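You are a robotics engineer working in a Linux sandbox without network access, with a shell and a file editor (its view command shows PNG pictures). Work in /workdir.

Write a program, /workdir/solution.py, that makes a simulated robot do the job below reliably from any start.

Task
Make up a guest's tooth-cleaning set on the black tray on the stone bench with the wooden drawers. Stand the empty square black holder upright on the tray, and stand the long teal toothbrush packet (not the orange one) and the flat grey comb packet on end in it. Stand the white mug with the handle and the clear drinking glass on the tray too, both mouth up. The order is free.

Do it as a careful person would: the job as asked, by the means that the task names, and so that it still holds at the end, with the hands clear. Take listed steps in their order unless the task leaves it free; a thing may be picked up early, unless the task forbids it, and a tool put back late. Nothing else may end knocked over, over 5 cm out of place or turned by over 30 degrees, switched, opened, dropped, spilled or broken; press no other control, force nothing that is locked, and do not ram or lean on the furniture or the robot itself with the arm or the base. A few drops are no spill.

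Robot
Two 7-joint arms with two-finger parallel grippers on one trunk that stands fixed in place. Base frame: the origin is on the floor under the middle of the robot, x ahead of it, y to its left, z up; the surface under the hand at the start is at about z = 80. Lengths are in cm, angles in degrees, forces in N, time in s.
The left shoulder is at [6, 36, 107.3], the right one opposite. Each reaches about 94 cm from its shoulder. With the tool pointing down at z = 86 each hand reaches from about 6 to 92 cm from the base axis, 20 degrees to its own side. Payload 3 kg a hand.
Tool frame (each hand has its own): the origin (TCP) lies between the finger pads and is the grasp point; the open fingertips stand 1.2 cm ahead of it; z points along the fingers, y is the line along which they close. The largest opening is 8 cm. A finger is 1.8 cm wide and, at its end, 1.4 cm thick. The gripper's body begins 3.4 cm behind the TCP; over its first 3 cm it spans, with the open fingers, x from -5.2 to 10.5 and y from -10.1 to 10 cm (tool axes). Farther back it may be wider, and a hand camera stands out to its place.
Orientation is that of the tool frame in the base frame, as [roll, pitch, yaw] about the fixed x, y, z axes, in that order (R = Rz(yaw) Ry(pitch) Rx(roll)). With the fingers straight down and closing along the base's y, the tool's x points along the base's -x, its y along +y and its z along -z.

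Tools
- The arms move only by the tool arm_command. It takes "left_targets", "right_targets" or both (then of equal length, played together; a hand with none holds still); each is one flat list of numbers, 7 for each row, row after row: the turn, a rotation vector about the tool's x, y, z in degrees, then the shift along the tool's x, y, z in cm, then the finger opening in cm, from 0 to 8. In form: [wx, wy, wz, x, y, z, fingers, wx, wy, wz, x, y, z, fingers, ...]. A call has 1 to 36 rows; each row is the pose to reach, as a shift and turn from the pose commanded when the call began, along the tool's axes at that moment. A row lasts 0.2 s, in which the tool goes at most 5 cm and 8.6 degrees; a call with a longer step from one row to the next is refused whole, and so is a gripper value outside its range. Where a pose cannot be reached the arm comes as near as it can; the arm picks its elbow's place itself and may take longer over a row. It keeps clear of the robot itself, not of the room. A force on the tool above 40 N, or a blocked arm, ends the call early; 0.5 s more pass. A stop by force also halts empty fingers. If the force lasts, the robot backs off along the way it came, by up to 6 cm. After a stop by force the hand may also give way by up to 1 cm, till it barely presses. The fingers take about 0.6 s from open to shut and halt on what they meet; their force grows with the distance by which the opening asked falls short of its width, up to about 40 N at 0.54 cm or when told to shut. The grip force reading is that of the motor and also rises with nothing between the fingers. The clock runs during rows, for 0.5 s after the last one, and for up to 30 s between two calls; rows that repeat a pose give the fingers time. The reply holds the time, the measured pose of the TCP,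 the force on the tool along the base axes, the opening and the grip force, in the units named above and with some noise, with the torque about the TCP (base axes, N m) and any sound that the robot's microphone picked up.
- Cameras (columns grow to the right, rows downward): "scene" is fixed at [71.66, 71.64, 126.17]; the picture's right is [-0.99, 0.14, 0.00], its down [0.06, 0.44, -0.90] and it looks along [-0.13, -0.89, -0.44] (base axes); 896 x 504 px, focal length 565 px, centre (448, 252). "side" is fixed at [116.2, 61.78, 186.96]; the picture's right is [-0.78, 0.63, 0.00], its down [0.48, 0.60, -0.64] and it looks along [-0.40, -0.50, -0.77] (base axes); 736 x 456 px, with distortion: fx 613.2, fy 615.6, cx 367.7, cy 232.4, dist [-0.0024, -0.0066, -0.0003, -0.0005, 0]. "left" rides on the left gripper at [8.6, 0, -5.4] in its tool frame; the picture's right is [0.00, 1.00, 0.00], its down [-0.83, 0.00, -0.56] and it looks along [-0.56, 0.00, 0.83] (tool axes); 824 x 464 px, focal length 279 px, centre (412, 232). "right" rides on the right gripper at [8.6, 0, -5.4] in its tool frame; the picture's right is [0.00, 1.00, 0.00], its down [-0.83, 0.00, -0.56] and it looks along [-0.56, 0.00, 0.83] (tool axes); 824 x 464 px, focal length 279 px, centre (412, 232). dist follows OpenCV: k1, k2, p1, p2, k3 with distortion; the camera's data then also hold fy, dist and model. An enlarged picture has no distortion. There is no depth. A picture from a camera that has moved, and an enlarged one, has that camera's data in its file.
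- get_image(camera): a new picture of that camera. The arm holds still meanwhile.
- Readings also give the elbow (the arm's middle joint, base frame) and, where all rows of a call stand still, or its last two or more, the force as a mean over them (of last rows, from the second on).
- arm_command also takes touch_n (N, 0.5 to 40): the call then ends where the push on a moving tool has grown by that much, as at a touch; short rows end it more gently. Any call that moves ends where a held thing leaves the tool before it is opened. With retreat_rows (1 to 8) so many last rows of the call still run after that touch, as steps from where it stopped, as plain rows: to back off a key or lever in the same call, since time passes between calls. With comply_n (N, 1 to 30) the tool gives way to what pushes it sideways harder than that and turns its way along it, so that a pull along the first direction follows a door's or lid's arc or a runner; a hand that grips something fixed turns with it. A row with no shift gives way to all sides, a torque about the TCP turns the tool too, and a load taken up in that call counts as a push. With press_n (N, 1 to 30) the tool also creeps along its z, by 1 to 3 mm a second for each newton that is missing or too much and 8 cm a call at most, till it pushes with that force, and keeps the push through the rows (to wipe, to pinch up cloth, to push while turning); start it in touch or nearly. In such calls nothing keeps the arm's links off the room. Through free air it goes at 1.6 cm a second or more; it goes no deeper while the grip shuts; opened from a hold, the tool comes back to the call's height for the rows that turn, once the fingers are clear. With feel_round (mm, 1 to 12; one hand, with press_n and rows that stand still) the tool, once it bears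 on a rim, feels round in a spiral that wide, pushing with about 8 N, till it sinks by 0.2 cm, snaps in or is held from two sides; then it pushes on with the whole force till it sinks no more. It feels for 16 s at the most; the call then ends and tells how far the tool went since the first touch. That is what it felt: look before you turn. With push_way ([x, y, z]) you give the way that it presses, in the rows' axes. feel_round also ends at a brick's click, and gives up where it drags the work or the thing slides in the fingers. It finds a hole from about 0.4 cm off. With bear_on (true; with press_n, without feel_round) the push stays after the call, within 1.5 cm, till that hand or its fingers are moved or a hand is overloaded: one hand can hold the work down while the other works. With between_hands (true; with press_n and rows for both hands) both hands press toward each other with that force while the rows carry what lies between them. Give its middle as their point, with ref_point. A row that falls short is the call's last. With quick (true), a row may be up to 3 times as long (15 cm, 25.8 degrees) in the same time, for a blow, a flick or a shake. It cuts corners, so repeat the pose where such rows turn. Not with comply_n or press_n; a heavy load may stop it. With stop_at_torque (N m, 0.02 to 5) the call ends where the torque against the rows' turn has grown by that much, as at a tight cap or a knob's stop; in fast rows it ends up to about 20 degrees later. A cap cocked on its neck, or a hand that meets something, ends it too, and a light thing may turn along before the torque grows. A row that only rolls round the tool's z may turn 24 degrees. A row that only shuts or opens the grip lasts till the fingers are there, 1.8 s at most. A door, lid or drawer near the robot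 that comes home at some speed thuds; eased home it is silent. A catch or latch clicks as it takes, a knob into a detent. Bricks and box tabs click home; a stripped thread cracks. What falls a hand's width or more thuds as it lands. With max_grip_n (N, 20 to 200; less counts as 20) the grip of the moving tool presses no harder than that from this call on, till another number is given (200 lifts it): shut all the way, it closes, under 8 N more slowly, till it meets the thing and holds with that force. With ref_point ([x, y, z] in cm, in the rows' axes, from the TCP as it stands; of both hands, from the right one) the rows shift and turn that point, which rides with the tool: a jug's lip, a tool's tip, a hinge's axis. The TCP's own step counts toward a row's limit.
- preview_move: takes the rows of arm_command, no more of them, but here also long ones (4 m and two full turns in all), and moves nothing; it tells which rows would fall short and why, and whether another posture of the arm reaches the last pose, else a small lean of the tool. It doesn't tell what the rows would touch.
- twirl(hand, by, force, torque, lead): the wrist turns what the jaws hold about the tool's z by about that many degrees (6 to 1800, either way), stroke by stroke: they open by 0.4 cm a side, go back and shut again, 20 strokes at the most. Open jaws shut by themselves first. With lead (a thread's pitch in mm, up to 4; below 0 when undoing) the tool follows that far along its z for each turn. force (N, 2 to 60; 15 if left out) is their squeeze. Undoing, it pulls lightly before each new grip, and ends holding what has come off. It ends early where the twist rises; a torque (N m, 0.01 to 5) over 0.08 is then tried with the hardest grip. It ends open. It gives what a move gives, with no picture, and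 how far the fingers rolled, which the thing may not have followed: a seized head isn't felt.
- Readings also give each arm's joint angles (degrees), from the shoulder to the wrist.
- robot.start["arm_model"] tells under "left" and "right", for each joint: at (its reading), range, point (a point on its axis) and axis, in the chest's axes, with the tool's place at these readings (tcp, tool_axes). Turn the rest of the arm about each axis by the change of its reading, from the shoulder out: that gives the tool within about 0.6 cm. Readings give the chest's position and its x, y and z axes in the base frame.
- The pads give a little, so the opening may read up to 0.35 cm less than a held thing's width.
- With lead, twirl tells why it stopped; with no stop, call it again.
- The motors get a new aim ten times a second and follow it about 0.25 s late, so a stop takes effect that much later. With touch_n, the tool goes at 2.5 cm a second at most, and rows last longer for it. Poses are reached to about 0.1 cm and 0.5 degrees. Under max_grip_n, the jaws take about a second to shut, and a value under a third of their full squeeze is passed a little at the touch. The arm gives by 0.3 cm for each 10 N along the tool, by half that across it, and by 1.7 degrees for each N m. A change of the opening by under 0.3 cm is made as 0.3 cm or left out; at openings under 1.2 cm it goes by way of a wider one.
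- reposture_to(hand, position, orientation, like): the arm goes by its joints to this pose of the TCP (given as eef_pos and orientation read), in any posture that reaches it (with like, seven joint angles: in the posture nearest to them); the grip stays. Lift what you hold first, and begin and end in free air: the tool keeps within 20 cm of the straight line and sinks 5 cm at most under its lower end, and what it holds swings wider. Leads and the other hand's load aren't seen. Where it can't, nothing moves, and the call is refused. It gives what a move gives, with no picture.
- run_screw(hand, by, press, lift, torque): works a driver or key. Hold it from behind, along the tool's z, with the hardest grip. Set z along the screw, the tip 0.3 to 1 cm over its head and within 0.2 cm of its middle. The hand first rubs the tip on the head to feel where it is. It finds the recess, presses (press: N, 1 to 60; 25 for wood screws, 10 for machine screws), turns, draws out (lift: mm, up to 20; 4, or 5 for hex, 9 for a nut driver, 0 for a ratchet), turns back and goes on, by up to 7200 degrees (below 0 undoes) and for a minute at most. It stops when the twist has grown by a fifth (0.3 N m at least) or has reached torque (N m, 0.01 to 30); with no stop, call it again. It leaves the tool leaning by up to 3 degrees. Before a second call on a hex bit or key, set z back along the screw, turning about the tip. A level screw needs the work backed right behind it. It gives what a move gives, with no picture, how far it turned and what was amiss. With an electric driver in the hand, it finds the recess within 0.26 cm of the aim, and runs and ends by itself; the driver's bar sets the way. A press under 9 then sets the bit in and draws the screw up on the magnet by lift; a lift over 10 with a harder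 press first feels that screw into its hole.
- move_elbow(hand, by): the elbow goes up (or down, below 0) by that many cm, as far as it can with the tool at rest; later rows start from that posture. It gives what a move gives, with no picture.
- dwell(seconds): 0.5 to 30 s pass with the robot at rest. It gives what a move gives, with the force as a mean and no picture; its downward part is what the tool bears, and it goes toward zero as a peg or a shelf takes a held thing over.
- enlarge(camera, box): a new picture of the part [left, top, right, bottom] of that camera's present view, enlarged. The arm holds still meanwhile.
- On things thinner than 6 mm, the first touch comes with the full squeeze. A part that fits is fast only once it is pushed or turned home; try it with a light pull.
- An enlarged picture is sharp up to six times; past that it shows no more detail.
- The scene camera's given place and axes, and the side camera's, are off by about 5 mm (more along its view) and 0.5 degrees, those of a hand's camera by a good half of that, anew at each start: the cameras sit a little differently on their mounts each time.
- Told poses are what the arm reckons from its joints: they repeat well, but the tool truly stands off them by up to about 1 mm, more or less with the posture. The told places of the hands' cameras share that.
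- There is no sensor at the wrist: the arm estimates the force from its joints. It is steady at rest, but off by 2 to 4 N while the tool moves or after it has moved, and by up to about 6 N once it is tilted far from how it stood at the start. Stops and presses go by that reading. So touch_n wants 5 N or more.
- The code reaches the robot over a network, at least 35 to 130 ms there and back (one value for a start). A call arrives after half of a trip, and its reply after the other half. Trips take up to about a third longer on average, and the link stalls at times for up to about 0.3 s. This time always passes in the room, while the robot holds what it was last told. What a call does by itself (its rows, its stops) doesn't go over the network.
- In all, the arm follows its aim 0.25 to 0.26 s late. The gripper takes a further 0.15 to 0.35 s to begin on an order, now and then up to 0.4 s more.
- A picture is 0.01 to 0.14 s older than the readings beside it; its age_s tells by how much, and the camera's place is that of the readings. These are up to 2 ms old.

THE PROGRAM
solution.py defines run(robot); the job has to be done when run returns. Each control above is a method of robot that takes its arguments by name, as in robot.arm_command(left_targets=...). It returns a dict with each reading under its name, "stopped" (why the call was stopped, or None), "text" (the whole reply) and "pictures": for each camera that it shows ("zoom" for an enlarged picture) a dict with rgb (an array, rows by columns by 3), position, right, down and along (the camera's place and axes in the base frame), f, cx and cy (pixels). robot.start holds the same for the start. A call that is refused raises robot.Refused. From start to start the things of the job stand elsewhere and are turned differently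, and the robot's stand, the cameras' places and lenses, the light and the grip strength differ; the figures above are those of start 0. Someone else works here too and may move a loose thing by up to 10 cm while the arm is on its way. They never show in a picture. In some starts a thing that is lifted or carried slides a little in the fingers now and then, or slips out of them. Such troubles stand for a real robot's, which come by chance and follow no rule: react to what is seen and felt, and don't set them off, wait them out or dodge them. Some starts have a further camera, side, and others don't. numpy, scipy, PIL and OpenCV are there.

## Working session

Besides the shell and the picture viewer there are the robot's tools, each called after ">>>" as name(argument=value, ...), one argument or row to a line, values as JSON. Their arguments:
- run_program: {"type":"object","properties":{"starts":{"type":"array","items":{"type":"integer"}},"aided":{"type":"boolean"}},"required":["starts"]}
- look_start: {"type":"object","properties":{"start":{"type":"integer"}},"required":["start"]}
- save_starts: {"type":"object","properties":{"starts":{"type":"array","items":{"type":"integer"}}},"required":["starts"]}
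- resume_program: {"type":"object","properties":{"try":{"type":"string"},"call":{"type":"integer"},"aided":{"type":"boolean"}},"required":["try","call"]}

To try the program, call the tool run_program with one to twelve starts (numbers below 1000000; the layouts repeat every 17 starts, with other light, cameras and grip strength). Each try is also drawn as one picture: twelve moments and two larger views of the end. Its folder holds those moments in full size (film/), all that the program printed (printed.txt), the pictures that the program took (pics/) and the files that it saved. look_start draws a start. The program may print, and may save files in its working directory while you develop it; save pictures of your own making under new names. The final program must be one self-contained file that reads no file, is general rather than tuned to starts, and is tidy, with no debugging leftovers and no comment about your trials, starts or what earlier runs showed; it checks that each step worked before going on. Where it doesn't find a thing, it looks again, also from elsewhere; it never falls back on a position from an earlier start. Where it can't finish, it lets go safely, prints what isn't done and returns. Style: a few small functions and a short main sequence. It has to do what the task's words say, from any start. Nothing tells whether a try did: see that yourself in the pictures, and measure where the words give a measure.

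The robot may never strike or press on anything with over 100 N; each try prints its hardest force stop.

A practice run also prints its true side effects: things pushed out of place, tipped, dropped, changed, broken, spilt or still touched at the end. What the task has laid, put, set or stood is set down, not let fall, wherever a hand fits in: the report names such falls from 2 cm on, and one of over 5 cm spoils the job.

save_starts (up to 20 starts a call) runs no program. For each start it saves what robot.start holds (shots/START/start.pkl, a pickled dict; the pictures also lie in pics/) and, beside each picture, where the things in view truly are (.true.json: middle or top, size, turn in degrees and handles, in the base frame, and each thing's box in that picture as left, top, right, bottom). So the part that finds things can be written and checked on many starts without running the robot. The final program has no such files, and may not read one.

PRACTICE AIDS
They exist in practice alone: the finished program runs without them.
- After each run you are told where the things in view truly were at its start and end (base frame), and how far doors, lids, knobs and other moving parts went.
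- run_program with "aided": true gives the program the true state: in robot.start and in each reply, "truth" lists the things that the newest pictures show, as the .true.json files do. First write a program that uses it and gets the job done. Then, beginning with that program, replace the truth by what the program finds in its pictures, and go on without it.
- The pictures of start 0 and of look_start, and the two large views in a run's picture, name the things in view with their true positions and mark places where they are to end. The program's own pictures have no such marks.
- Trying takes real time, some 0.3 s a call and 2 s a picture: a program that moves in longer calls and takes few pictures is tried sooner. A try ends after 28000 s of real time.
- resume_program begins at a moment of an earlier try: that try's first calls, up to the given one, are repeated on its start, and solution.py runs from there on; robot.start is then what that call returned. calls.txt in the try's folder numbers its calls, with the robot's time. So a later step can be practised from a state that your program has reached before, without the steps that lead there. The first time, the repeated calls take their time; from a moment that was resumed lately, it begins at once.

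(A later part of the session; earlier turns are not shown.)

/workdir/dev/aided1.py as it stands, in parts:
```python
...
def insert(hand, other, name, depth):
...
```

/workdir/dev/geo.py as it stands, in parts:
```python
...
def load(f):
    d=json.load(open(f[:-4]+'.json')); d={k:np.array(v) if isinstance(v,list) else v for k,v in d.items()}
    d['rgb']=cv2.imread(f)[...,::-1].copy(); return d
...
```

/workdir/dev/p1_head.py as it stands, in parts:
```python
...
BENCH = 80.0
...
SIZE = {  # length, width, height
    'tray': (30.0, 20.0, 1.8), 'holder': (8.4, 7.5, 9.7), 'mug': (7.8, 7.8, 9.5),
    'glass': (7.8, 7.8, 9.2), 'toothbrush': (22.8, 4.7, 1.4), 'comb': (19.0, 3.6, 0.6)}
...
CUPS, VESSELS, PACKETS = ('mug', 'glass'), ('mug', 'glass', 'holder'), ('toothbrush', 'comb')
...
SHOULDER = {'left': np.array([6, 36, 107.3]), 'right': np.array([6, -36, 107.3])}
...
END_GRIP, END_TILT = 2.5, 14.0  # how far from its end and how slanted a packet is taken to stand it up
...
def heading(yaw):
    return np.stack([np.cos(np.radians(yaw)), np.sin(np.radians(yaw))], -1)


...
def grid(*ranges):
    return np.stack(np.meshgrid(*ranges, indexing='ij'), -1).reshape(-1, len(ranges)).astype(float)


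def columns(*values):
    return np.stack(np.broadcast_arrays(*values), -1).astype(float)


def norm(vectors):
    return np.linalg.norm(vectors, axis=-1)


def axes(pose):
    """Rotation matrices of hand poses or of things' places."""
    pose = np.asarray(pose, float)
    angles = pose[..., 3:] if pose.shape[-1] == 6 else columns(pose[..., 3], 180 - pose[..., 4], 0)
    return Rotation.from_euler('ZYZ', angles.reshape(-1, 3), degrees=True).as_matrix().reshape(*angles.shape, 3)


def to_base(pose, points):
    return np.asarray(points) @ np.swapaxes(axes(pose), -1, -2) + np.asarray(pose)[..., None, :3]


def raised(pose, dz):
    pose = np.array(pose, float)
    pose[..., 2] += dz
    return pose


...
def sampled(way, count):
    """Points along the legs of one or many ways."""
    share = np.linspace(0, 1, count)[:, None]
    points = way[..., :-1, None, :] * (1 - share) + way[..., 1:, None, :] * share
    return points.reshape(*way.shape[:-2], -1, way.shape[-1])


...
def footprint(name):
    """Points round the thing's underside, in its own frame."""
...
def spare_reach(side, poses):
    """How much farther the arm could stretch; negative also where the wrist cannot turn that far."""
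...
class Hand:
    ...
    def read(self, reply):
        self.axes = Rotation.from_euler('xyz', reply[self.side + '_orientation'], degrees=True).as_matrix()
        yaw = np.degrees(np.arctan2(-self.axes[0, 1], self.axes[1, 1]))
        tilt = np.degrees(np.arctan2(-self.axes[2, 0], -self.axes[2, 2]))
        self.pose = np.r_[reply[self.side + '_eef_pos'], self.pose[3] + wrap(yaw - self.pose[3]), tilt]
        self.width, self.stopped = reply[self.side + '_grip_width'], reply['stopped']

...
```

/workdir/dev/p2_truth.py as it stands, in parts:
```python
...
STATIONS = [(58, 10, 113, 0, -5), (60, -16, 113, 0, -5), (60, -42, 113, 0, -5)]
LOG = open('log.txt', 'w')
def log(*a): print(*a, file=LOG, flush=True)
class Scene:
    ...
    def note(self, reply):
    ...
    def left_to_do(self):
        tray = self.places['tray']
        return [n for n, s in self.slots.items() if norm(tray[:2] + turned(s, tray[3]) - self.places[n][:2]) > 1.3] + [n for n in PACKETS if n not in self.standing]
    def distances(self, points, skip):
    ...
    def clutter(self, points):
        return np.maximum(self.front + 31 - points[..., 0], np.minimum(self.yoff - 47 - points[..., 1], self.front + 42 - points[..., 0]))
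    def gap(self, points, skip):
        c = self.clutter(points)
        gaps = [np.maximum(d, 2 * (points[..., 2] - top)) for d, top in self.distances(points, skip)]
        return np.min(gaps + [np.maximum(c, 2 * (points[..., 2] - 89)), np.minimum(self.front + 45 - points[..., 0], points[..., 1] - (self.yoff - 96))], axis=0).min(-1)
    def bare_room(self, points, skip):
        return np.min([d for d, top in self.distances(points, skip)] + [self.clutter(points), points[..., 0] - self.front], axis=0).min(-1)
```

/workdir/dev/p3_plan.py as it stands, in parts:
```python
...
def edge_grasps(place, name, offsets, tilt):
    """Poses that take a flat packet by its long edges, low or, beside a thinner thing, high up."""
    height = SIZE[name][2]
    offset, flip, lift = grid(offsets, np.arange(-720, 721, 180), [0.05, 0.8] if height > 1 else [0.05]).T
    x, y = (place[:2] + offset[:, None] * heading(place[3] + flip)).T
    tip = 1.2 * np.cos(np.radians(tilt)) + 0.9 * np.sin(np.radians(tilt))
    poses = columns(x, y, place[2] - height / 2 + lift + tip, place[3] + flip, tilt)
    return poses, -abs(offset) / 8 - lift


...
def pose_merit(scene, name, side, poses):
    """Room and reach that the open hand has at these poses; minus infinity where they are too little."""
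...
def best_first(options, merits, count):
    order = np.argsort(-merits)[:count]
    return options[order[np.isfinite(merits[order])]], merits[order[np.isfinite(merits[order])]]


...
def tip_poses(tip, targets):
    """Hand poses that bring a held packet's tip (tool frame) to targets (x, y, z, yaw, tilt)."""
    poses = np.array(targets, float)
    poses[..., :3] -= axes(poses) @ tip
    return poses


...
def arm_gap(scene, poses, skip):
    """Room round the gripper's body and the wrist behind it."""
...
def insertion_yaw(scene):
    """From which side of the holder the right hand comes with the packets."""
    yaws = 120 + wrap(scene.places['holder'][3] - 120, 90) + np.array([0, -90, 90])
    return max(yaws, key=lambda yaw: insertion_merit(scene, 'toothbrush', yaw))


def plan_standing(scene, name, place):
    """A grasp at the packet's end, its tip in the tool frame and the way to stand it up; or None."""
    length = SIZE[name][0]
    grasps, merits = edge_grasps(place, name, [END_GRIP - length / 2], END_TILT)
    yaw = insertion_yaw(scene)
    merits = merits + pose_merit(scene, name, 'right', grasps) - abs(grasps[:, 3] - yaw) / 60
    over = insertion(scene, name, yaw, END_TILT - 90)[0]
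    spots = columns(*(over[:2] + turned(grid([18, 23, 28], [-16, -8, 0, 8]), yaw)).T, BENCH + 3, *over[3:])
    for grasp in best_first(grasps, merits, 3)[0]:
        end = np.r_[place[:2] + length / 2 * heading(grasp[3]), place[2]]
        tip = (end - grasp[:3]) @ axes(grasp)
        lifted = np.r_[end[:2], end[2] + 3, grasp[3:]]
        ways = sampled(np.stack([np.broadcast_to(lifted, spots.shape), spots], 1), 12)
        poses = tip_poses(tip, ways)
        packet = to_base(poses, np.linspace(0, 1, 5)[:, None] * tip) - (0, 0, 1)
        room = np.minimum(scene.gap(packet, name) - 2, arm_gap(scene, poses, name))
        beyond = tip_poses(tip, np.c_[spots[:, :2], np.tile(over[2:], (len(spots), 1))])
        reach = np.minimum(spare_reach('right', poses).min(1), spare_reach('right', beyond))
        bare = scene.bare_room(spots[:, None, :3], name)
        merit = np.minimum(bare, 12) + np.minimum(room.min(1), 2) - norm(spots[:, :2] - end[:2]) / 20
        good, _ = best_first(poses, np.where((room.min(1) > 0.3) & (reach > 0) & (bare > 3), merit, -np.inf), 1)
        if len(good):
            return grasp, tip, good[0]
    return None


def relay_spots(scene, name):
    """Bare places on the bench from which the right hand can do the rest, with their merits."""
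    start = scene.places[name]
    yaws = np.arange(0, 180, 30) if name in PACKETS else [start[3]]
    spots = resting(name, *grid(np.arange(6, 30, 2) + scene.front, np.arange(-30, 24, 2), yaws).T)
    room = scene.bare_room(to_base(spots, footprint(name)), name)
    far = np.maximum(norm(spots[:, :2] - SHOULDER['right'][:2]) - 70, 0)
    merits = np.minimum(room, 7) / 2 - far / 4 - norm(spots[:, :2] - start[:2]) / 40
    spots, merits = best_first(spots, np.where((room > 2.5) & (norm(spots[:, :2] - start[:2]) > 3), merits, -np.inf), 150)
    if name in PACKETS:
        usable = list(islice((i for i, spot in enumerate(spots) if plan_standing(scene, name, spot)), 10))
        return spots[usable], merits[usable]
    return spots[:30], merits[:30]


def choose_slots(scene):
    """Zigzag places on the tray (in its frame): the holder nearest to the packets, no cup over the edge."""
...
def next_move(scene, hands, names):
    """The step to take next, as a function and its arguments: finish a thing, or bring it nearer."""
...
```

>>> run_program(
  starts=[34,35,36,37,38,39,40,41,42],
  aided=true,
)

```text
start 34: the program ran to its end; ended at 258 s after 192 calls; force stops 0; side effects: none; picture: runs/012_start34/film.png
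truly, at the start (base frame, cm): amenity holder middle [81.0, 8.0, 84.8], turned -180.0 degrees; amenity tray top [76.3, -47.1, 80.3], turned -41.0 degrees; toothbrush packet middle [73.0, 24.0, 80.7], turned -90.0 degrees; spare amenity holder top [81.0, 8.0, 80.4], turned -180.0 degrees; comb packet middle [70.0, 16.0, 80.3], turned -90.0 degrees; tooth mug middle [80.4, -12.4, 84.7], turned 15.0 degrees; tumbler middle [62.8, -2.3, 84.6], turned 54.0 degrees
truly, at the end (base frame, cm): amenity holder middle [79.2, -38.9, 85.2], turned 140.0 degrees; amenity tray top [76.3, -47.1, 80.3], turned -41.0 degrees; toothbrush packet middle [81.3, -40.5, 92.2], turned -130.0 degrees; spare amenity holder top [79.2, -38.9, 80.8], turned 140.0 degrees; comb packet middle [76.3, -36.6, 90.3], turned 50.0 degrees; tooth mug middle [69.2, -49.5, 85.1], turned 57.0 degrees; tumbler middle [79.2, -49.2, 85.0], turned 56.0 degrees; amenity tray middle [76.3, -47.1, 80.9], turned -41.0 degrees
truly, parts that move: comb drawer slides from 0 (shut) to 380 (open) mm: 0 at the start, 0 to 0 on the way, 0 at the end; cup drawer slides from 0 (shut) to 380 (open) mm: 0 at the start, 0 to 0 on the way, 0 at the end; spare soap pump slides from 0 (shut) to 13 (open) mm: -0 at the start, -0 to -0 on the way, -0 at the end; dental kit drawer slides from 0 (shut) to 380 (open) mm: 0 at the start, 0 to 0 on the way, 0 at the end; tissue drawer slides from 0 (shut) to 380 (open) mm: 0 at the start, 0 to 0 on the way, 0 at the end
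The set is made up.

start 35: the program ran to its end; ended at 252 s after 176 calls; force stops 0; side effects: none; picture: runs/012_start35/film.png
truly, at the start (base frame, cm): amenity holder middle [76.0, 13.0, 84.8], turned 180.0 degrees; amenity tray top [74.3, -38.3, 80.3], turned -68.0 degrees; toothbrush packet middle [68.0, 29.0, 80.7], turned -90.0 degrees; spare amenity holder top [76.0, 13.0, 80.4], turned 180.0 degrees; comb packet middle [65.0, 21.0, 80.3], turned -90.0 degrees; tooth mug middle [71.6, -9.6, 84.7], turned 4.0 degrees; tumbler middle [61.2, 7.0, 84.6], turned -151.0 degrees; amenity tray middle [74.3, -38.3, 80.9], turned -68.0 degrees; spare soap pump middle [103.5, 14.1, 98.4], slid to -0.0 (shut 0.0, open 1.3); blue-banded cup's bag middle [89.0, -13.1, 84.8]; green-banded cup's bag middle [90.0, -1.0, 84.8]; blue-banded cup middle [89.0, -13.0, 84.2], turned 30.0 degrees; green-banded cup middle [90.0, -1.0, 84.2], turned 100.0 degrees; pump collar middle [104.0, 14.0, 88.5], turned -85.0 degrees; toothbrush packet middle [94.0, 22.0, 80.7], turned -88.0 degrees; shower cap packet middle [88.0, 35.5, 80.5]
truly, at the end (base frame, cm): amenity holder middle [65.6, -38.3, 85.2], turned -150.0 degrees; amenity tray top [74.3, -38.3, 80.3], turned -68.0 degrees; toothbrush packet middle [67.0, -40.8, 92.2], turned 30.0 degrees; spare amenity holder top [65.6, -38.3, 80.8], turned -150.0 degrees; comb packet middle [64.1, -35.5, 90.3], turned 30.0 degrees; tooth mug middle [81.4, -33.6, 85.1], turned -40.0 degrees; tumbler middle [75.5, -41.9, 85.0], turned -154.0 degrees; amenity tray middle [74.3, -38.3, 80.9], turned -68.0 degrees
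truly, parts that move: spare soap pump slides from 0 (shut) to 13 (open) mm: -0 at the start, -0 to -0 on the way, -0 at the end; comb drawer slides from 0 (shut) to 380 (open) mm: 0 at the start, 0 to 0 on the way, 0 at the end; cup drawer slides from 0 (shut) to 380 (open) mm: 0 at the start, 0 to 0 on the way, 0 at the end; dental kit drawer slides from 0 (shut) to 380 (open) mm: 0 at the start, 0 to 0 on the way, 0 at the end; tissue drawer slides from 0 (shut) to 380 (open) mm: 0 at the start, 0 to 0 on the way, 0 at the end
The set is made up.

start 36: the program ran to its end; ended at 281 s after 187 calls; force stops 0; side effects: none; picture: runs/012_start36/film.png
truly, at the start (base frame, cm): amenity holder middle [76.0, 3.0, 84.8], turned 180.0 degrees; amenity tray top [64.7, -28.7, 80.3], turned 84.0 degrees; toothbrush packet middle [68.0, 19.0, 80.7], turned -90.0 degrees; comb packet middle [65.0, 13.5, 80.3], turned 89.0 degrees; tooth mug middle [74.2, -9.0, 84.7], turned 180.0 degrees; tumbler middle [61.6, 0.4, 84.6], turned 72.0 degrees; amenity tray middle [64.7, -28.7, 80.9], turned 84.0 degrees; shower cap packet middle [88.0, 25.5, 80.5]; toothbrush packet middle [94.0, 12.0, 80.7], turned -88.0 degrees; spare soap pump middle [103.5, 4.1, 98.4], slid to -0.0 (shut 0.0, open 1.3); green-banded cup's bag middle [90.0, -11.0, 84.8]; green-banded cup middle [90.0, -11.0, 84.2], turned 100.0 degrees; pump collar middle [104.0, 4.0, 88.5], turned -85.0 degrees; cup drawer middle [73.6, -2.0, 66.5], slid to 0.0 (shut 0.0, open 38.0); blue-banded cup's bag middle [89.0, -23.1, 84.8]; blue-banded cup middle [89.0, -23.0, 84.2], turned 30.0 degrees
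truly, at the end (base frame, cm): amenity holder middle [56.9, -24.6, 85.2], turned -169.0 degrees; amenity tray top [64.7, -28.7, 80.3], turned 84.0 degrees; toothbrush packet middle [57.3, -27.5, 92.2], turned 11.0 degrees; spare amenity holder top [56.9, -24.6, 80.8], turned -169.0 degrees; comb packet middle [56.4, -21.5, 90.3], turned 11.0 degrees; tooth mug middle [71.9, -26.0, 85.1], turned 177.0 degrees; tumbler middle [64.2, -32.6, 85.0], turned 75.0 degrees; amenity tray middle [64.7, -28.7, 80.9], turned 84.0 degrees
truly, parts that move: spare soap pump slides from 0 (shut) to 13 (open) mm: -0 at the start, -0 to -0 on the way, -0 at the end; cup drawer slides from 0 (shut) to 380 (open) mm: 0 at the start, 0 to 0 on the way, 0 at the end; comb drawer slides from 0 (shut) to 380 (open) mm: 0 at the start, 0 to 0 on the way, 0 at the end; tissue drawer slides from 0 (shut) to 380 (open) mm: 0 at the start, 0 to 0 on the way, 0 at the end
The set is made up.

start 37: the program ran to its end; ended at 253 s after 171 calls; force stops 0; side effects: none; picture: runs/012_start37/film.png
truly, at the start (base frame, cm): amenity holder middle [76.0, 13.0, 84.8], turned -180.0 degrees; amenity tray top [72.2, -33.5, 80.3], turned 109.0 degrees; toothbrush packet middle [68.0, 29.0, 80.7], turned -90.0 degrees; spare amenity holder top [76.0, 13.0, 80.4], turned -180.0 degrees; comb packet middle [65.0, 21.0, 80.3], turned -90.0 degrees; tooth mug middle [72.4, -4.1, 84.7], turned -50.0 degrees; tumbler middle [57.9, -0.5, 84.6], turned -2.0 degrees; shower cap packet middle [88.0, 35.5, 80.5]; amenity tray middle [72.2, -33.5, 80.9], turned 109.0 degrees; toothbrush packet middle [94.0, 22.0, 80.7], turned -88.0 degrees; green-banded cup's bag middle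 [90.0, -0.9, 84.8]; green-banded cup middle [90.0, -1.0, 84.2], turned 100.0 degrees; spare soap pump middle [103.5, 14.1, 98.4], slid to -0.0 (shut 0.0, open 1.3); cup drawer middle [73.6, 8.0, 66.5], slid to 0.0 (shut 0.0, open 38.0); pump collar middle [104.0, 14.0, 88.5], turned -85.0 degrees
truly, at the end (base frame, cm): amenity holder middle [63.5, -33.0, 85.2], turned -150.0 degrees; toothbrush packet middle [64.9, -35.5, 92.2], turned 30.0 degrees; comb packet middle [61.8, -30.3, 90.3], turned 30.0 degrees; tooth mug middle [80.3, -28.9, 85.1], turned -48.0 degrees; tumbler middle [73.4, -37.3, 85.0], turned 0.0 degrees; amenity tray middle [72.2, -33.5, 80.9], turned 109.0 degrees
truly, parts that move: spare soap pump slides from 0 (shut) to 13 (open) mm: -0 at the start, -0 to -0 on the way, -0 at the end; cup drawer slides from 0 (shut) to 380 (open) mm: 0 at the start, 0 to 0 on the way, 0 at the end; comb drawer slides from 0 (shut) to 380 (open) mm: 0 at the start, 0 to 0 on the way, 0 at the end; dental kit drawer slides from 0 (shut) to 380 (open) mm: 0 at the start, 0 to 0 on the way, 0 at the end; tissue drawer slides from 0 (shut) to 380 (open) mm: 0 at the start, 0 to 0 on the way, 0 at the end
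The set is made up.

start 38: the program ran to its end; ended at 261 s after 183 calls; force stops 1, the hardest at 40 N; side effects: none; picture: runs/012_start38/film.png
truly, at the start (base frame, cm): amenity holder middle [76.0, 13.0, 84.8], turned 180.0 degrees; amenity tray top [67.6, -31.9, 80.3], turned -81.0 degrees; toothbrush packet middle [68.0, 29.0, 80.7], turned -90.0 degrees; spare amenity holder top [76.0, 13.0, 80.4], turned 180.0 degrees; comb packet middle [65.0, 21.0, 80.3], turned -90.0 degrees; tooth mug middle [60.5, -5.5, 84.7], turned -118.0 degrees; tumbler middle [57.7, 8.5, 84.6], turned -38.0 degrees; amenity tray middle [67.6, -31.9, 80.9], turned -81.0 degrees; blue-banded cup's bag middle [89.0, -13.1, 84.8]; blue-banded cup middle [89.0, -13.0, 84.2], turned 30.0 degrees
truly, at the end (base frame, cm): amenity holder middle [59.3, -30.0, 85.2], turned -160.0 degrees; amenity tray top [67.6, -31.9, 80.3], turned -81.0 degrees; toothbrush packet middle [60.3, -32.8, 92.2], turned 20.0 degrees; comb packet middle [58.3, -27.0, 90.3], turned 20.0 degrees; tooth mug middle [75.6, -28.6, 85.1], turned -89.0 degrees; tumbler middle [68.5, -35.2, 85.0], turned -40.0 degrees; amenity tray middle [67.6, -31.9, 80.9], turned -81.0 degrees
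truly, parts that move: cup drawer slides from 0 (shut) to 380 (open) mm: 0 at the start, 0 to 0 on the way, 0 at the end; spare soap pump slides from 0 (shut) to 13 (open) mm: -0 at the start, -0 to -0 on the way, -0 at the end; comb drawer slides from 0 (shut) to 380 (open) mm: 0 at the start, 0 to 0 on the way, 0 at the end; dental kit drawer slides from 0 (shut) to 380 (open) mm: 0 at the start, 0 to 0 on the way, 0 at the end; tissue drawer slides from 0 (shut) to 380 (open) mm: 0 at the start, 0 to 0 on the way, 0 at the end
The set is made up.

start 39: the program ran to its end; ended at 214 s after 156 calls; force stops 0; side effects: none; picture: runs/012_start39/film.png
truly, at the start (base frame, cm): amenity holder middle [76.0, 3.0, 84.8], turned -180.0 degrees; amenity tray top [69.4, -55.9, 80.3], turned -73.0 degrees; toothbrush packet middle [68.0, 19.0, 80.7], turned -90.0 degrees; spare amenity holder top [76.0, 3.0, 80.4], turned -180.0 degrees; comb packet middle [65.0, 11.0, 80.3], turned -90.0 degrees; tooth mug middle [58.9, -19.0, 84.7], turned 168.0 degrees; tumbler middle [57.1, 2.1, 84.6], turned 111.0 degrees; amenity tray middle [69.4, -55.9, 80.9], turned -73.0 degrees
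truly, at the end (base frame, cm): amenity holder middle [60.7, -55.0, 85.2], turned -150.0 degrees; toothbrush packet middle [62.2, -57.5, 92.2], turned 30.0 degrees; spare amenity holder top [60.7, -55.0, 80.8], turned -150.0 degrees; comb packet middle [59.2, -52.3, 90.3], turned 30.0 degrees; tooth mug middle [74.7, -49.5, 85.1], turned 171.0 degrees; tumbler middle [70.5, -59.5, 85.0], turned 111.0 degrees; amenity tray middle [69.4, -55.9, 80.9], turned -73.0 degrees
truly, parts that move: cup drawer slides from 0 (shut) to 380 (open) mm: 0 at the start, 0 to 0 on the way, 0 at the end; comb drawer slides from 0 (shut) to 380 (open) mm: 0 at the start, 0 to 0 on the way, 0 at the end; spare soap pump slides from 0 (shut) to 13 (open) mm: -0 at the start, -0 to -0 on the way, -0 at the end; dental kit drawer slides from 0 (shut) to 380 (open) mm: 0 at the start, 0 to 0 on the way, 0 at the end; tissue drawer slides from 0 (shut) to 380 (open) mm: 0 at the start, 0 to 0 on the way, 0 at the end
The set is made up.

start 40: the program ran to its end; ended at 214 s after 158 calls; force stops 0; side effects: none; picture: runs/012_start40/film.png
truly, at the start (base frame, cm): amenity holder middle [76.0, 8.0, 84.8], turned -180.0 degrees; amenity tray top [71.2, -47.7, 80.3], turned -41.0 degrees; toothbrush packet middle [68.0, 24.0, 80.7], turned -90.0 degrees; spare amenity holder top [76.0, 8.0, 80.4], turned -180.0 degrees; comb packet middle [65.0, 16.0, 80.3], turned -90.0 degrees; tooth mug middle [74.2, -4.0, 84.7], turned 180.0 degrees; tumbler middle [61.2, 7.5, 84.6], turned 123.0 degrees; amenity tray middle [71.2, -47.7, 80.9], turned -41.0 degrees; green-banded cup's bag middle [90.0, -5.9, 84.8]; green-banded cup middle [90.0, -6.0, 84.2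], turned 100.0 degrees; shower cap packet middle [88.0, 30.5, 80.5]; toothbrush packet middle [94.0, 17.0, 80.7], turned -88.0 degrees; spare soap pump middle [103.5, 9.1, 98.4], slid to -0.0 (shut 0.0, open 1.3); pump collar middle [104.0, 9.0, 88.5], turned -85.0 degrees; cup drawer middle [73.6, 3.0, 66.5], slid to 0.0 (shut 0.0, open 38.0)
truly, at the end (base frame, cm): amenity holder middle [74.0, -39.5, 85.2], turned -150.0 degrees; amenity tray top [71.2, -47.7, 80.3], turned -41.0 degrees; toothbrush packet middle [75.5, -42.0, 92.2], turned 30.0 degrees; spare amenity holder top [74.0, -39.5, 80.8], turned -150.0 degrees; comb packet middle [72.7, -36.6, 90.3], turned 30.0 degrees; tooth mug middle [63.1, -50.0, 85.1], turned 79.0 degrees; tumbler middle [74.0, -50.3, 85.0], turned 120.0 degrees; amenity tray middle [71.2, -47.7, 80.9], turned -41.0 degrees
truly, parts that move: spare soap pump slides from 0 (shut) to 13 (open) mm: -0 at the start, -0 to -0 on the way, -0 at the end; cup drawer slides from 0 (shut) to 380 (open) mm: 0 at the start, 0 to 0 on the way, 0 at the end; comb drawer slides from 0 (shut) to 380 (open) mm: 0 at the start, 0 to 0 on the way, 0 at the end; dental kit drawer slides from 0 (shut) to 380 (open) mm: 0 at the start, 0 to 0 on the way, 0 at the end; tissue drawer slides from 0 (shut) to 380 (open) mm: 0 at the start, 0 to 0 on the way, 0 at the end
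The set is made up.

start 41: the program ran to its end; ended at 139 s after 100 calls; force stops 0; side effects: none; picture: runs/012_start41/film.png
truly, at the start (base frame, cm): amenity holder middle [76.0, 13.0, 84.8], turned 180.0 degrees; amenity tray top [65.2, -23.1, 80.3], turned 158.0 degrees; toothbrush packet middle [68.0, 29.0, 80.7], turned -90.0 degrees; spare amenity holder top [76.0, 13.0, 80.4], turned 180.0 degrees; comb packet middle [65.0, 21.0, 80.3], turned -90.0 degrees; tooth mug middle [74.2, 1.0, 84.7], turned 180.0 degrees; tumbler middle [58.2, 5.2, 84.6], turned 73.0 degrees; amenity tray middle [65.2, -23.1, 80.9], turned 158.0 degrees; shower cap packet middle [88.0, 35.5, 80.5]
truly, at the end (base frame, cm): amenity holder middle [65.3, -14.4, 85.2], turned 160.0 degrees; amenity tray top [65.2, -23.1, 80.3], turned 158.0 degrees; toothbrush packet middle [68.0, 29.0, 80.7], turned -90.0 degrees; spare amenity holder top [65.3, -14.4, 80.8], turned 160.0 degrees; comb packet middle [65.0, 21.0, 80.3], turned -90.0 degrees; tooth mug middle [58.4, -28.0, 85.1], turned 98.0 degrees; tumbler middle [68.5, -24.8, 85.0], turned 70.0 degrees; amenity tray middle [65.2, -23.1, 80.9], turned 158.0 degrees
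truly, parts that move: comb drawer slides from 0 (shut) to 380 (open) mm: 0 at the start, 0 to 0 on the way, 0 at the end; cup drawer slides from 0 (shut) to 380 (open) mm: 0 at the start, 0 to 0 on the way, 0 at the end; spare soap pump slides from 0 (shut) to 13 (open) mm: -0 at the start, -0 to -0 on the way, -0 at the end
Not done: toothbrush, comb

start 42: the program ran to its end; ended at 117 s after 80 calls; force stops 0; side effects: none; picture: runs/012_start42/film.png
truly, at the start (base frame, cm): amenity holder middle [76.0, 8.0, 84.8], turned -180.0 degrees; amenity tray top [65.2, -30.9, 80.3], turned -21.0 degrees; toothbrush packet middle [68.0, 24.0, 80.7], turned -90.0 degrees; spare amenity holder top [76.0, 8.0, 80.4], turned -180.0 degrees; comb packet middle [65.0, 16.0, 80.3], turned -90.0 degrees; tooth mug middle [74.2, -4.0, 84.7], turned 180.0 degrees; tumbler middle [62.2, 3.7, 84.6], turned 13.0 degrees; amenity tray middle [65.2, -30.9, 80.9], turned -21.0 degrees; blue-banded cup's bag middle [89.0, -18.0, 84.8]; blue-banded cup middle [89.0, -18.0, 84.2], turned 30.0 degrees
truly, at the end (base frame, cm): amenity holder middle [65.3, -22.0, 85.2], turned 160.0 degrees; amenity tray top [65.2, -30.9, 80.3], turned -22.0 degrees; toothbrush packet middle [68.0, 24.0, 80.7], turned -90.0 degrees; spare amenity holder top [65.3, -22.0, 80.8], turned 160.0 degrees; comb packet middle [65.0, 16.0, 80.3], turned -90.0 degrees; tooth mug middle [58.5, -35.6, 85.1], turned 100.0 degrees; tumbler middle [68.6, -31.8, 85.0], turned 10.0 degrees; amenity tray middle [65.2, -30.9, 80.9], turned -22.0 degrees
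truly, parts that move: comb drawer slides from 0 (shut) to 380 (open) mm: 0 at the start, 0 to 0 on the way, 0 at the end; cup drawer slides from 0 (shut) to 380 (open) mm: 0 at the start, 0 to 0 on the way, 0 at the end; spare soap pump slides from 0 (shut) to 13 (open) mm: -0 at the start, -0 to -0 on the way, -0 at the end
Not done: toothbrush, comb
```

```bash
cd /workdir; cat > dev/brief.sh <<'E'
#!/bin/sh
# brief.sh run-prefix : notable lines of each log
for d in /workdir/runs/$1*; do echo "== $(basename $d)"; grep -E 'take False|NO PLAN|left the tool|reach|held|hardest|short' $d/log.txt | grep -v 'slant 1[345]\.' | cut -c1-${2:-170}; done
E
sh dev/brief.sh 012; for s in 34 35 36 37 38 39 40; do grep '^survey' runs/012_start$s/log.txt | tail -1 | grep -oE "'(toothbrush|comb)': [^)]*" | tr '\n' ' '; echo; done
```

```text
== 012_start34
== 012_start35
== 012_start36
   held comb True [61.1, -4.3, 92.5] 94 rel [-6.44 -0.    3.21] slant 17.5 3.5
   held comb True [56.6, -23.1, 101.8] 91 rel [-6.47 -0.    3.2 ] slant 17.3 3.5
== 012_start37
== 012_start38
   take False 2.97 49.7
   move failed left [68.03 29.01 81.25 -0.1   0.  ] [68.  29.  81.2  0.   0. ] stopped in row 12 (left hand): the force on the tool passed its limit at 40 N (the reading 
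== 012_start39
== 012_start40
== 012_start41
   take False 0.0 24.0
NO PLAN ['toothbrush', 'comb']
== 012_start42
NO PLAN ['toothbrush', 'comb']
'toothbrush': ([81.3, -40.5, 92.2], -130.0, 90 'comb': ([76.3, -36.6, 90.3], 50.0, 95 
'toothbrush': ([67.0, -40.8, 92.2], 30.0, 86 'comb': ([64.1, -35.5, 90.3], 30.0, 94 
'toothbrush': ([57.3, -27.5, 92.2], 11.0, 85 'comb': ([56.4, -21.5, 90.3], 11.0, 95 
'toothbrush': ([64.9, -35.5, 92.2], 30.0, 87 'comb': ([61.8, -30.3, 90.3], 30.0, 93 
'toothbrush': ([60.3, -32.8, 92.2], 20.0, 85 'comb': ([58.3, -27.0, 90.3], 20.0, 94 
'toothbrush': ([62.2, -57.5, 92.2], 30.0, 86 'comb': ([59.2, -52.3, 90.3], 30.0, 95 
'toothbrush': ([75.5, -42.0, 92.2], 30.0, 86 'comb': ([72.7, -36.6, 90.3], 30.0, 94 
```

```bash
cd /workdir; cat > dev/harness.py <<'E'
"""Offline planner test: ideal execution on true layouts and random ones."""
import sys, json, time, glob, pickle
sys.path.insert(0, '/workdir/dev')
src = open('/workdir/dev/p1_head.py').read() + open('/workdir/dev/p2_truth.py').read().replace("LOG = open('log.txt', 'w')", "LOG = sys.stdout") + open('/workdir/dev/p3_plan.py').read()
exec(src)
class H:
    def __init__(s, side): s.side = side
def layout(k):
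    sc = Scene.__new__(Scene); sc.places, sc.raw, sc.standing = {}, {}, set()
    for f in glob.glob(f'/workdir/shots/{k}/pics/*.true.json'):
        d = json.load(open(f)); sc.note({'truth': d if isinstance(d, list) else d.get('things', [])})
    hx, hy = {0: (5, 0)}.get(k, (0, None))
    sc.front = 58 if sc.places['toothbrush'][0] > 71 else 53
    sc.yoff = 5 * round((sc.places['toothbrush'][1] - 24) / 5) + 24
    return sc
def shuffle(sc, rng, amount):
    for name in rng.permutation(list(sc.places))[:amount]:
        old = sc.places[name]
        for _ in range(200):
            p = old.copy(); p[:2] += rng.uniform(3, 10) * heading(rng.uniform(0, 360)); p[3] += rng.uniform(-180, 180) * (amount > 1)
            pts = to_base(p, footprint(name))
            room = np.min([d for d, top in sc.distances(pts, name)] + [sc.clutter(pts)])
            edge = pts[:, 0].min() - sc.front if name != 'tray' else p[0] - sc.front - 10
            if room > 1.2 and edge > 0 and p[1] > sc.yoff - 76: sc.places[name] = p; break
def play(sc, verbose=False):
    hands = {s: H(s) for s in SHOULDER}
    sc.slots = choose_slots(sc); seq = []
    for _ in range(14):
        left = sc.left_to_do()
        if not left: return True, seq
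        move = next_move(sc, hands, [n for n in left if n in VESSELS] or left)
        if not move: return False, seq + ['NO ' + ','.join(left)]
        step, hand, name, plan = move
        if step is carry: sc.places[name] = plan[2]; seq.append(f'{name[:2]}{hand.side[0].upper()}' + ('^' if plan[1][0, 2] - SIZE[name][2] / 2 > 86 else ''))
        else: sc.places[name] = np.r_[sc.places['holder'][:2], 92, 0, 0, 0]; sc.standing.add(name); seq.append(name[:2] + '!' + str(int(plan[2][-1][3])))
    return False, seq
if __name__ == '__main__':
    amount, count = int(sys.argv[1]), int(sys.argv[2])
    bad = 0; t = time.time()
    for i in range(count):
        sc = layout(i % 17); shuffle(sc, np.random.default_rng(i), amount)
        ok, seq = play(sc)
        bad += not ok
        if not ok or amount == 0: print(i, ok, ' '.join(seq), {n[:2]: p[[0, 1, 3]].round().astype(int).tolist() for n, p in sc.places.items()} if not ok else '', flush=True)
    print('bad', bad, 'of', count, f'{(time.time() - t) / count:.1f}s each')
E
ls shots/0 shots/0/pics | head -20; python3 dev/harness.py 0 17 2>&1 | tail -20
```

```text
shots/0:
pics
start.pkl

shots/0/pics:
000_left.json
000_left.png
000_left.true.json
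000_right.json
000_right.png
000_right.true.json
000_scene.json
000_scene.png
000_scene.true.json
000_side.json
000_side.png
000_side.true.json
0 True muR glR hoR toL to!140 co!140 
1 True muR glR hoR toL to!120 co!120 
2 True muR glR hoR toL to!100 coL co!100 
3 True muR glR hoR toL to!120 co!120 
4 True muR glR hoR toL to!110 co!110 
5 True muR glR hoR to!120 co!120 
6 True muR glR hoR to!120 co!120 
7 False muR glR hoR NO toothbrush,comb {'ho': [65, -14, 160], 'to': [68, 29, 0], 'co': [65, 21, 0], 'mu': [59, -30, 100], 'gl': [69, -24, 70], 'tr': [65, -23, 248]}
8 False muR glR hoR NO toothbrush,comb {'ho': [65, -22, 160], 'to': [68, 24, 0], 'co': [65, 16, 0], 'mu': [59, -37, 100], 'gl': [69, -32, 10], 'tr': [65, -31, 68]}
9 True muR glR hoR toL to!120 co!120 
10 True muR glR hoR to!100 co!100 
11 True muR glR hoR to!80 co!80 
12 True glR muR hoR to!90 co!90 
13 True muR glR hoR to!130 co!130 
14 True glR muR hoR toL to!110 coL co!110 
15 True muR glR hoR toL to!120 co!120 
16 True muR glR hoR to!130 co!130 
bad 2 of 17 2.0s each
```

```bash
cd /workdir; python3 - <<'E'
p=open('dev/p3_plan.py').read()
a=p.index('def plan_standing'); b=p.index('def relay_spots')
p=p[:a]+'''def plan_standing(scene, name, place):
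    """A grasp at the packet's end, its tip in the tool frame and the way to stand it up; or None.

    It is swung upright over a bare spot from which the hand's camera sees the holder.
    """
    length, holder, yaw = SIZE[name][0], scene.places['holder'], insertion_yaw(scene)
    grasps, merits = edge_grasps(place, name, [END_GRIP - length / 2], END_TILT)
    merits = merits + pose_merit(scene, name, 'right', grasps) - abs(grasps[:, 3] - yaw) / 60
    away, bearing, askew = grid([14, 19, 24, 29], np.arange(50, 171, 15), [0, 30]).T
    spots = columns(*(holder[:2] + away[:, None] * heading(bearing)).T, BENCH + 3, bearing + askew, END_TILT - 90)
    bare = scene.bare_room(spots[:, None, :3], name)
    spots, spot_merits = spots[bare > 3], (np.minimum(bare, 10) - abs(away - 20) / 5 - abs(spots[:, 3] - yaw) / 15)[bare > 3]
    for grasp in best_first(grasps, merits, 3 if len(spots) else 0)[0]:
        end = np.r_[place[:2] + length / 2 * heading(grasp[3]), place[2]]
        tip = (end - grasp[:3]) @ axes(grasp)
        lifted = np.r_[end[:2], end[2] + 3, grasp[3:]]
        poses = tip_poses(tip, sampled(np.stack([np.broadcast_to(lifted, spots.shape), spots], 1), 12))
        packet = to_base(poses, np.linspace(0, 1, 5)[:, None] * tip) - (0, 0, 1)
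        room = np.minimum(scene.gap(packet, name) - 2, arm_gap(scene, poses, name)).min(1)
        reach = np.minimum(spare_reach('right', poses).min(1), spare_reach('right', raised(poses[:, -1], 10)))
        merit = spot_merits + np.minimum(room, 2) + np.minimum(reach, 3) - norm(spots[:, :2] - end[:2]) / 20
        ways, _ = best_first(poses, np.where((room > 0.3) & (reach > 0), merit, -np.inf), 1)
        if len(ways):
            return grasp, tip, ways[0]
    return None


'''+p[b:]
p=p.replace("[0.05, 0.8] if height > 1 else [0.05]","[0.15, 0.7] if height > 1 else [0.15]")
open('dev/p3_plan.py','w').write(p)
E
python3 dev/harness.py 0 17 2>&1 | tail -20; (python3 dev/harness.py 1 85 > /tmp/h1.txt 2>&1 &) ; python3 dev/harness.py 6 85; cat /tmp/h1.txt
```

```text
0 True muR glR hoR toL to!140 co!155 
1 True muR glR hoR toL to!125 co!125 
2 True muR glR hoR to!110 co!110 
3 True muR glR hoR toL to!110 co!125 
4 True muR glR hoR toL to!110 co!110 
5 True muR glR hoR to!110 co!110 
6 True muR glR hoR to!125 co!125 
7 True muR glR hoR toL to!140 co!155 
8 True muR glR hoR to!140 co!140 
9 True muR glR hoR toL to!125 co!140 
10 True muR glR hoR to!110 co!110 
11 True muR glR hoR to!95 co!95 
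12 True glR muR hoR to!110 co!110 
13 True muR glR hoR to!110 co!110 
14 True glR muR hoR toL to!110 co!125 
15 True muR glR hoR toL to!110 co!125 
16 True muR glR hoR to!125 co!125 
bad 0 of 17 1.4s each
10 False muR glR hoR co!125 NO toothbrush {'ho': [72, -42, 210], 'to': [74, 32, 88], 'co': [72, -42, 0], 'mu': [81, -56, -120], 'gl': [71, -52, 270], 'tr': [74, -50, 302]}
49 False muR glR hoR co!140 NO toothbrush {'ho': [83, -28, 320], 'to': [80, 31, -94], 'co': [83, -28, 0], 'mu': [72, -40, 290], 'gl': [83, -38, 10], 'tr': [80, -36, 49]}
61 False muR glR hoR co!125 NO toothbrush {'ho': [64, -35, 220], 'to': [75, 22, -92], 'co': [64, -35, 0], 'mu': [59, -50, 100], 'gl': [68, -44, 270], 'tr': [65, -43, 250]}
74 False muR glR hoR co!95 NO toothbrush {'ho': [58, -42, -150], 'to': [74, 29, 93], 'co': [58, -42, 0], 'mu': [74, -42, 150], 'gl': [66, -49, -50], 'tr': [66, -46, 178]}
83 False glR muR hoR co!110 NO toothbrush {'ho': [68, -23, 210], 'to': [80, 27, 99], 'co': [68, -23, 0], 'mu': [77, -29, 80], 'gl': [73, -39, 60], 'tr': [74, -30, 110]}
bad 5 of 85 1.8s each
bad 0 of 85 1.6s each
```

```bash
cd /workdir; cat > dev/data.py <<'E'
import pickle, glob, cv2, numpy as np
def load(run):
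    S = pickle.load(open(f'/workdir/runs/{run}/shots.pkl', 'rb'))
    for s in S:
        s['pic'] = dict(s['pic']); s['pic']['rgb'] = cv2.imdecode(s['pic']['rgb'], 1)
    return S
def proj(pic, P):
    q = (np.asarray(P, float) - pic['position']) @ np.array([pic['right'], pic['down'], pic['along']]).T
    return q[..., :2] / q[..., 2:] * pic['f'] + (pic['cx'], pic['cy'])
E
cat > /tmp/a.py <<'E'
import sys; sys.path.insert(0,'/workdir/dev')
from data import *
exec(open('/workdir/dev/p1_head.py').read())
tiles=[]
for run,ids in (('012_start34',[0,1,2]),('012_start37',[0,1,2]),('012_start39',[0,1,2])):
    S=load(run); pl=S[2]['places']
    for name in ('mug','glass'):
      for i in ids[:2]:
        pic=S[i]['pic']; c=proj(pic,pl[name][:3]); k=4
        M=np.array([[k,0,200-k*c[0]],[0,k,200-k*c[1]]])
        im=cv2.warpAffine(pic['rgb'],M,(400,400),flags=cv2.INTER_CUBIC)[...,::-1].copy()
        im=np.clip(im*(200/np.percentile(im,95)),0,255).astype(np.uint8)
        h=SIZE[name][2]/2
        a=np.arange(0,360,15)
        pts=[columns(*(3.9*heading(a)).T,h), columns(*((3.9 if name=='mug' else 3.4)*heading(a)).T,-h)]
        if name=='mug':
            b=np.arange(-90,91,20); pts.append(columns(3.9+3.2*heading(b)[:,0],0,2.9*heading(b)[:,1]))
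        for p in proj(pic,to_base(pl[name],np.vstack(pts))):
            q=M@np.r_[p,1]; cv2.circle(im,tuple(int(round(v)) for v in q),1,(0,0,255),-1)
        tiles.append(im)
cv2.imwrite('/tmp/v.png',np.vstack([np.hstack(tiles[i:i+4]) for i in range(0,12,4)]))
E
python3 /tmp/a.py
```

```text
(no output)
```

View /tmp/v.png

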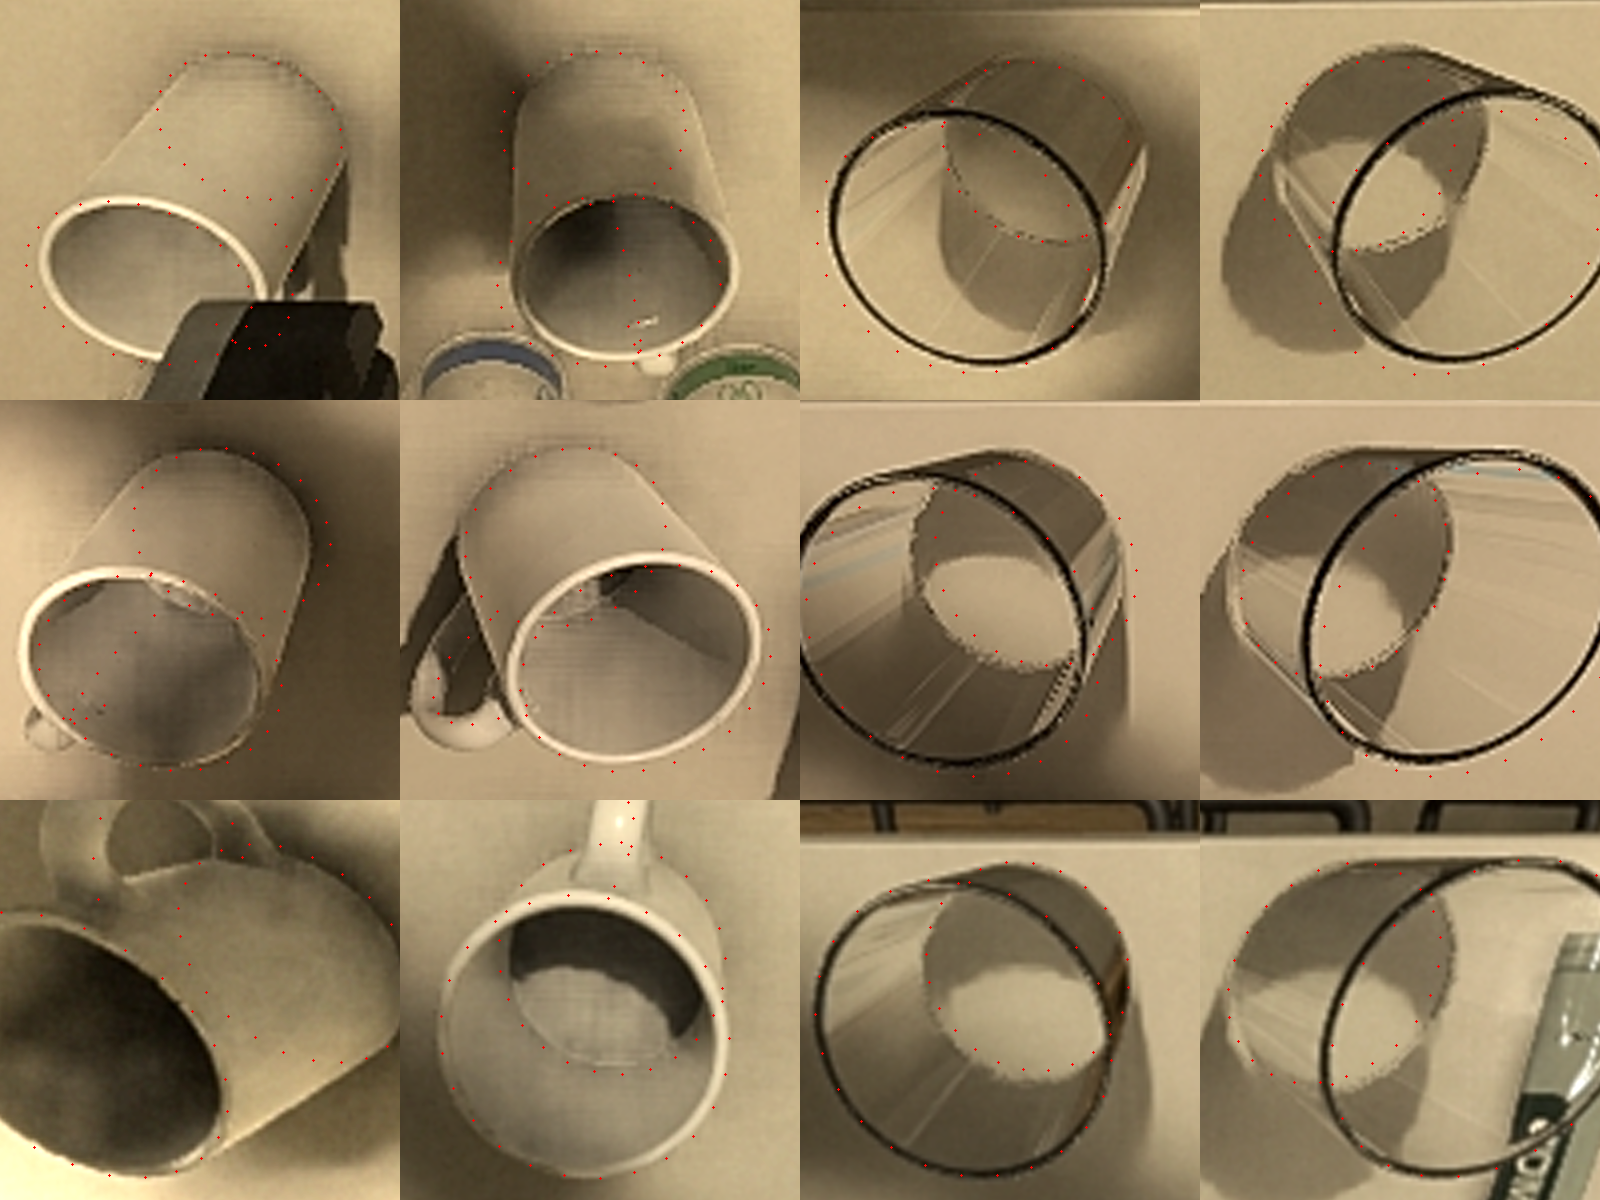

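```bash
cd /workdir; cat > /tmp/a.py <<'E'
import sys,os; sys.path.insert(0,'/workdir/dev')
from data import *
exec(open('/workdir/dev/p1_head.py').read())
np.set_printoptions(precision=2,suppress=True,linewidth=200)
runs=sorted(os.path.basename(r) for r in glob.glob('runs/012*')+glob.glob('runs/006*'))
acc={}
def samp(pic,P):
    uv=proj(pic,P).round().astype(int); ok=(uv[:,0]>=0)&(uv[:,0]<824)&(uv[:,1]>=0)&(uv[:,1]<310)
    return cv2.GaussianBlur(pic['rgb'],(0,0),1)[uv[ok,1],uv[ok,0]].astype(float)
def samp2(pic,P):
    uv=proj(pic,P).round().astype(int); return cv2.GaussianBlur(pic['rgb'],(0,0),1)[uv[:,1].clip(0,463),uv[:,0].clip(0,823)].astype(float)
for run in runs:
    S=load(run); pl=S[2]['places']
    b=samp(S[0]['pic'],grid(np.arange(58,84),np.arange(-50,45),[80.])); b=b[b.sum(1)>np.median(b.sum(1))]; ref=np.median(b,0)
    flat=S[0]['pic']['rgb'][110:130,560:600].astype(float)
    noise=(flat-cv2.GaussianBlur(flat,(0,0),2)).std()
    print(run,ref,round(noise,2))
    def feat(c):
        l=np.log(c+4)-np.log(ref+4); return np.c_[l[:,1],l[:,1]-l[:,0],l[:,2]-l[:,1]]
    for n,i in (('tray',2),('holder',0),('toothbrush',0),('comb',0),('mug',0)):
        L,W,H=SIZE[n]
        P=to_base(pl[n],grid(np.linspace(-.35,.35,9)*L,np.linspace(-.3,.3,5)*W,[H/2 if n!='tray' else -0.5]))
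        c=samp(S[i]['pic'],P)
        if len(c): acc.setdefault(n,[]).append(np.percentile(feat(c),[10,50,90],axis=0).T.ravel())
    acc.setdefault('bench',[]).append(np.percentile(feat(samp(S[0]['pic'],grid(np.arange(60,82),np.arange(36,60),[80.]))),[2,50,98],axis=0).T.ravel())
    S2=[s for s in S if s['tag']=='survey'][-3]; 
    acc.setdefault('shadow',[]).append(np.percentile(feat(samp(S2['pic'],grid(np.arange(60,82),np.arange(-8,10),[80.]))),[2,50,98],axis=0).T.ravel())
for n,v in acc.items(): print(n,'\n min',np.min(v,0),'\n med',np.median(v,0),'\n max',np.max(v,0))
E
python3 /tmp/a.py
```

```text
006_start17 [180. 156. 124.] 9.38
006_start19 [182. 161. 128.] 2.65
006_start29 [163. 143. 114.] 5.88
012_start34 [170. 152. 116.] 11.98
012_start35 [193. 175. 134.] 2.48
012_start36 [156. 143. 108.] 3.71
012_start37 [160. 147. 118.] 3.6
012_start38 [157. 140. 112.] 3.62
012_start39 [198. 186. 150.] 2.27
012_start40 [177. 160. 127.] 2.93
012_start41 [196. 183. 147.] 3.12
012_start42 [149. 136. 108.] 2.75
tray 
 min [-1.88 -1.8  -1.76 -0.11 -0.1  -0.06 -0.12 -0.07 -0.02] 
 med [-1.61 -1.49 -1.35 -0.05 -0.03 -0.01 -0.05 -0.02  0.  ] 
 max [-1.39 -1.33 -1.18 -0.02 -0.    0.01 -0.01  0.02  0.04]
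holder 
 min [-3.86 -3.69 -3.69 -0.14  0.06  0.06 -0.03  0.03  0.21] 
 med [-3.68 -3.47 -3.21 -0.1   0.1   0.12 -0.    0.22  0.22] 
 max [-3.36 -3.2  -3.04 -0.07  0.14  0.3   0.22  0.27  0.27]
toothbrush 
 min [-0.56 -0.12 -0.   -0.04  0.58  0.78 -0.23  0.21  0.24] 
 med [-0.09 -0.02  0.06  0.24  0.68  0.79  0.07  0.24  0.26] 
 max [-0.04  0.01  0.09  0.43  0.73  0.83  0.18  0.26  0.27]
comb 
 min [-1.15 -0.85 -0.27 -0.03  0.01  0.03 -0.15 -0.05 -0.02] 
 med [-0.95 -0.25 -0.16  0.03  0.05  0.07 -0.07 -0.01  0.01] 
 max [-0.21 -0.18 -0.1   0.06  0.06  0.12 -0.    0.01  0.03]
mug 
 min [-2.22 -1.49 -1.13 -0.11 -0.07 -0.06 -0.25 -0.15 -0.09] 
 med [-1.12 -0.79 -0.51 -0.04 -0.02 -0.01 -0.06 -0.02  0.01] 
 max [-0.45 -0.24 -0.12 -0.01  0.    0.01 -0.01  0.01  0.02]
bench 
 min [-0.29  0.08  0.15 -0.06 -0.05 -0.04 -0.06 -0.02 -0.01] 
 med [ 0.07  0.14  0.19 -0.03 -0.01 -0.   -0.02 -0.    0.01] 
 max [ 0.14  0.21  0.27 -0.01  0.    0.01 -0.    0.01  0.03]
shadow 
 min [-2.41 -0.84 -0.1  -0.11 -0.06 -0.05 -0.16 -0.1  -0.02] 
 med [-0.86 -0.46  0.   -0.06 -0.04 -0.01 -0.14 -0.06 -0.02] 
 max [-0.76 -0.03  0.16 -0.05 -0.01  0.01 -0.12 -0.03 -0.01]
```

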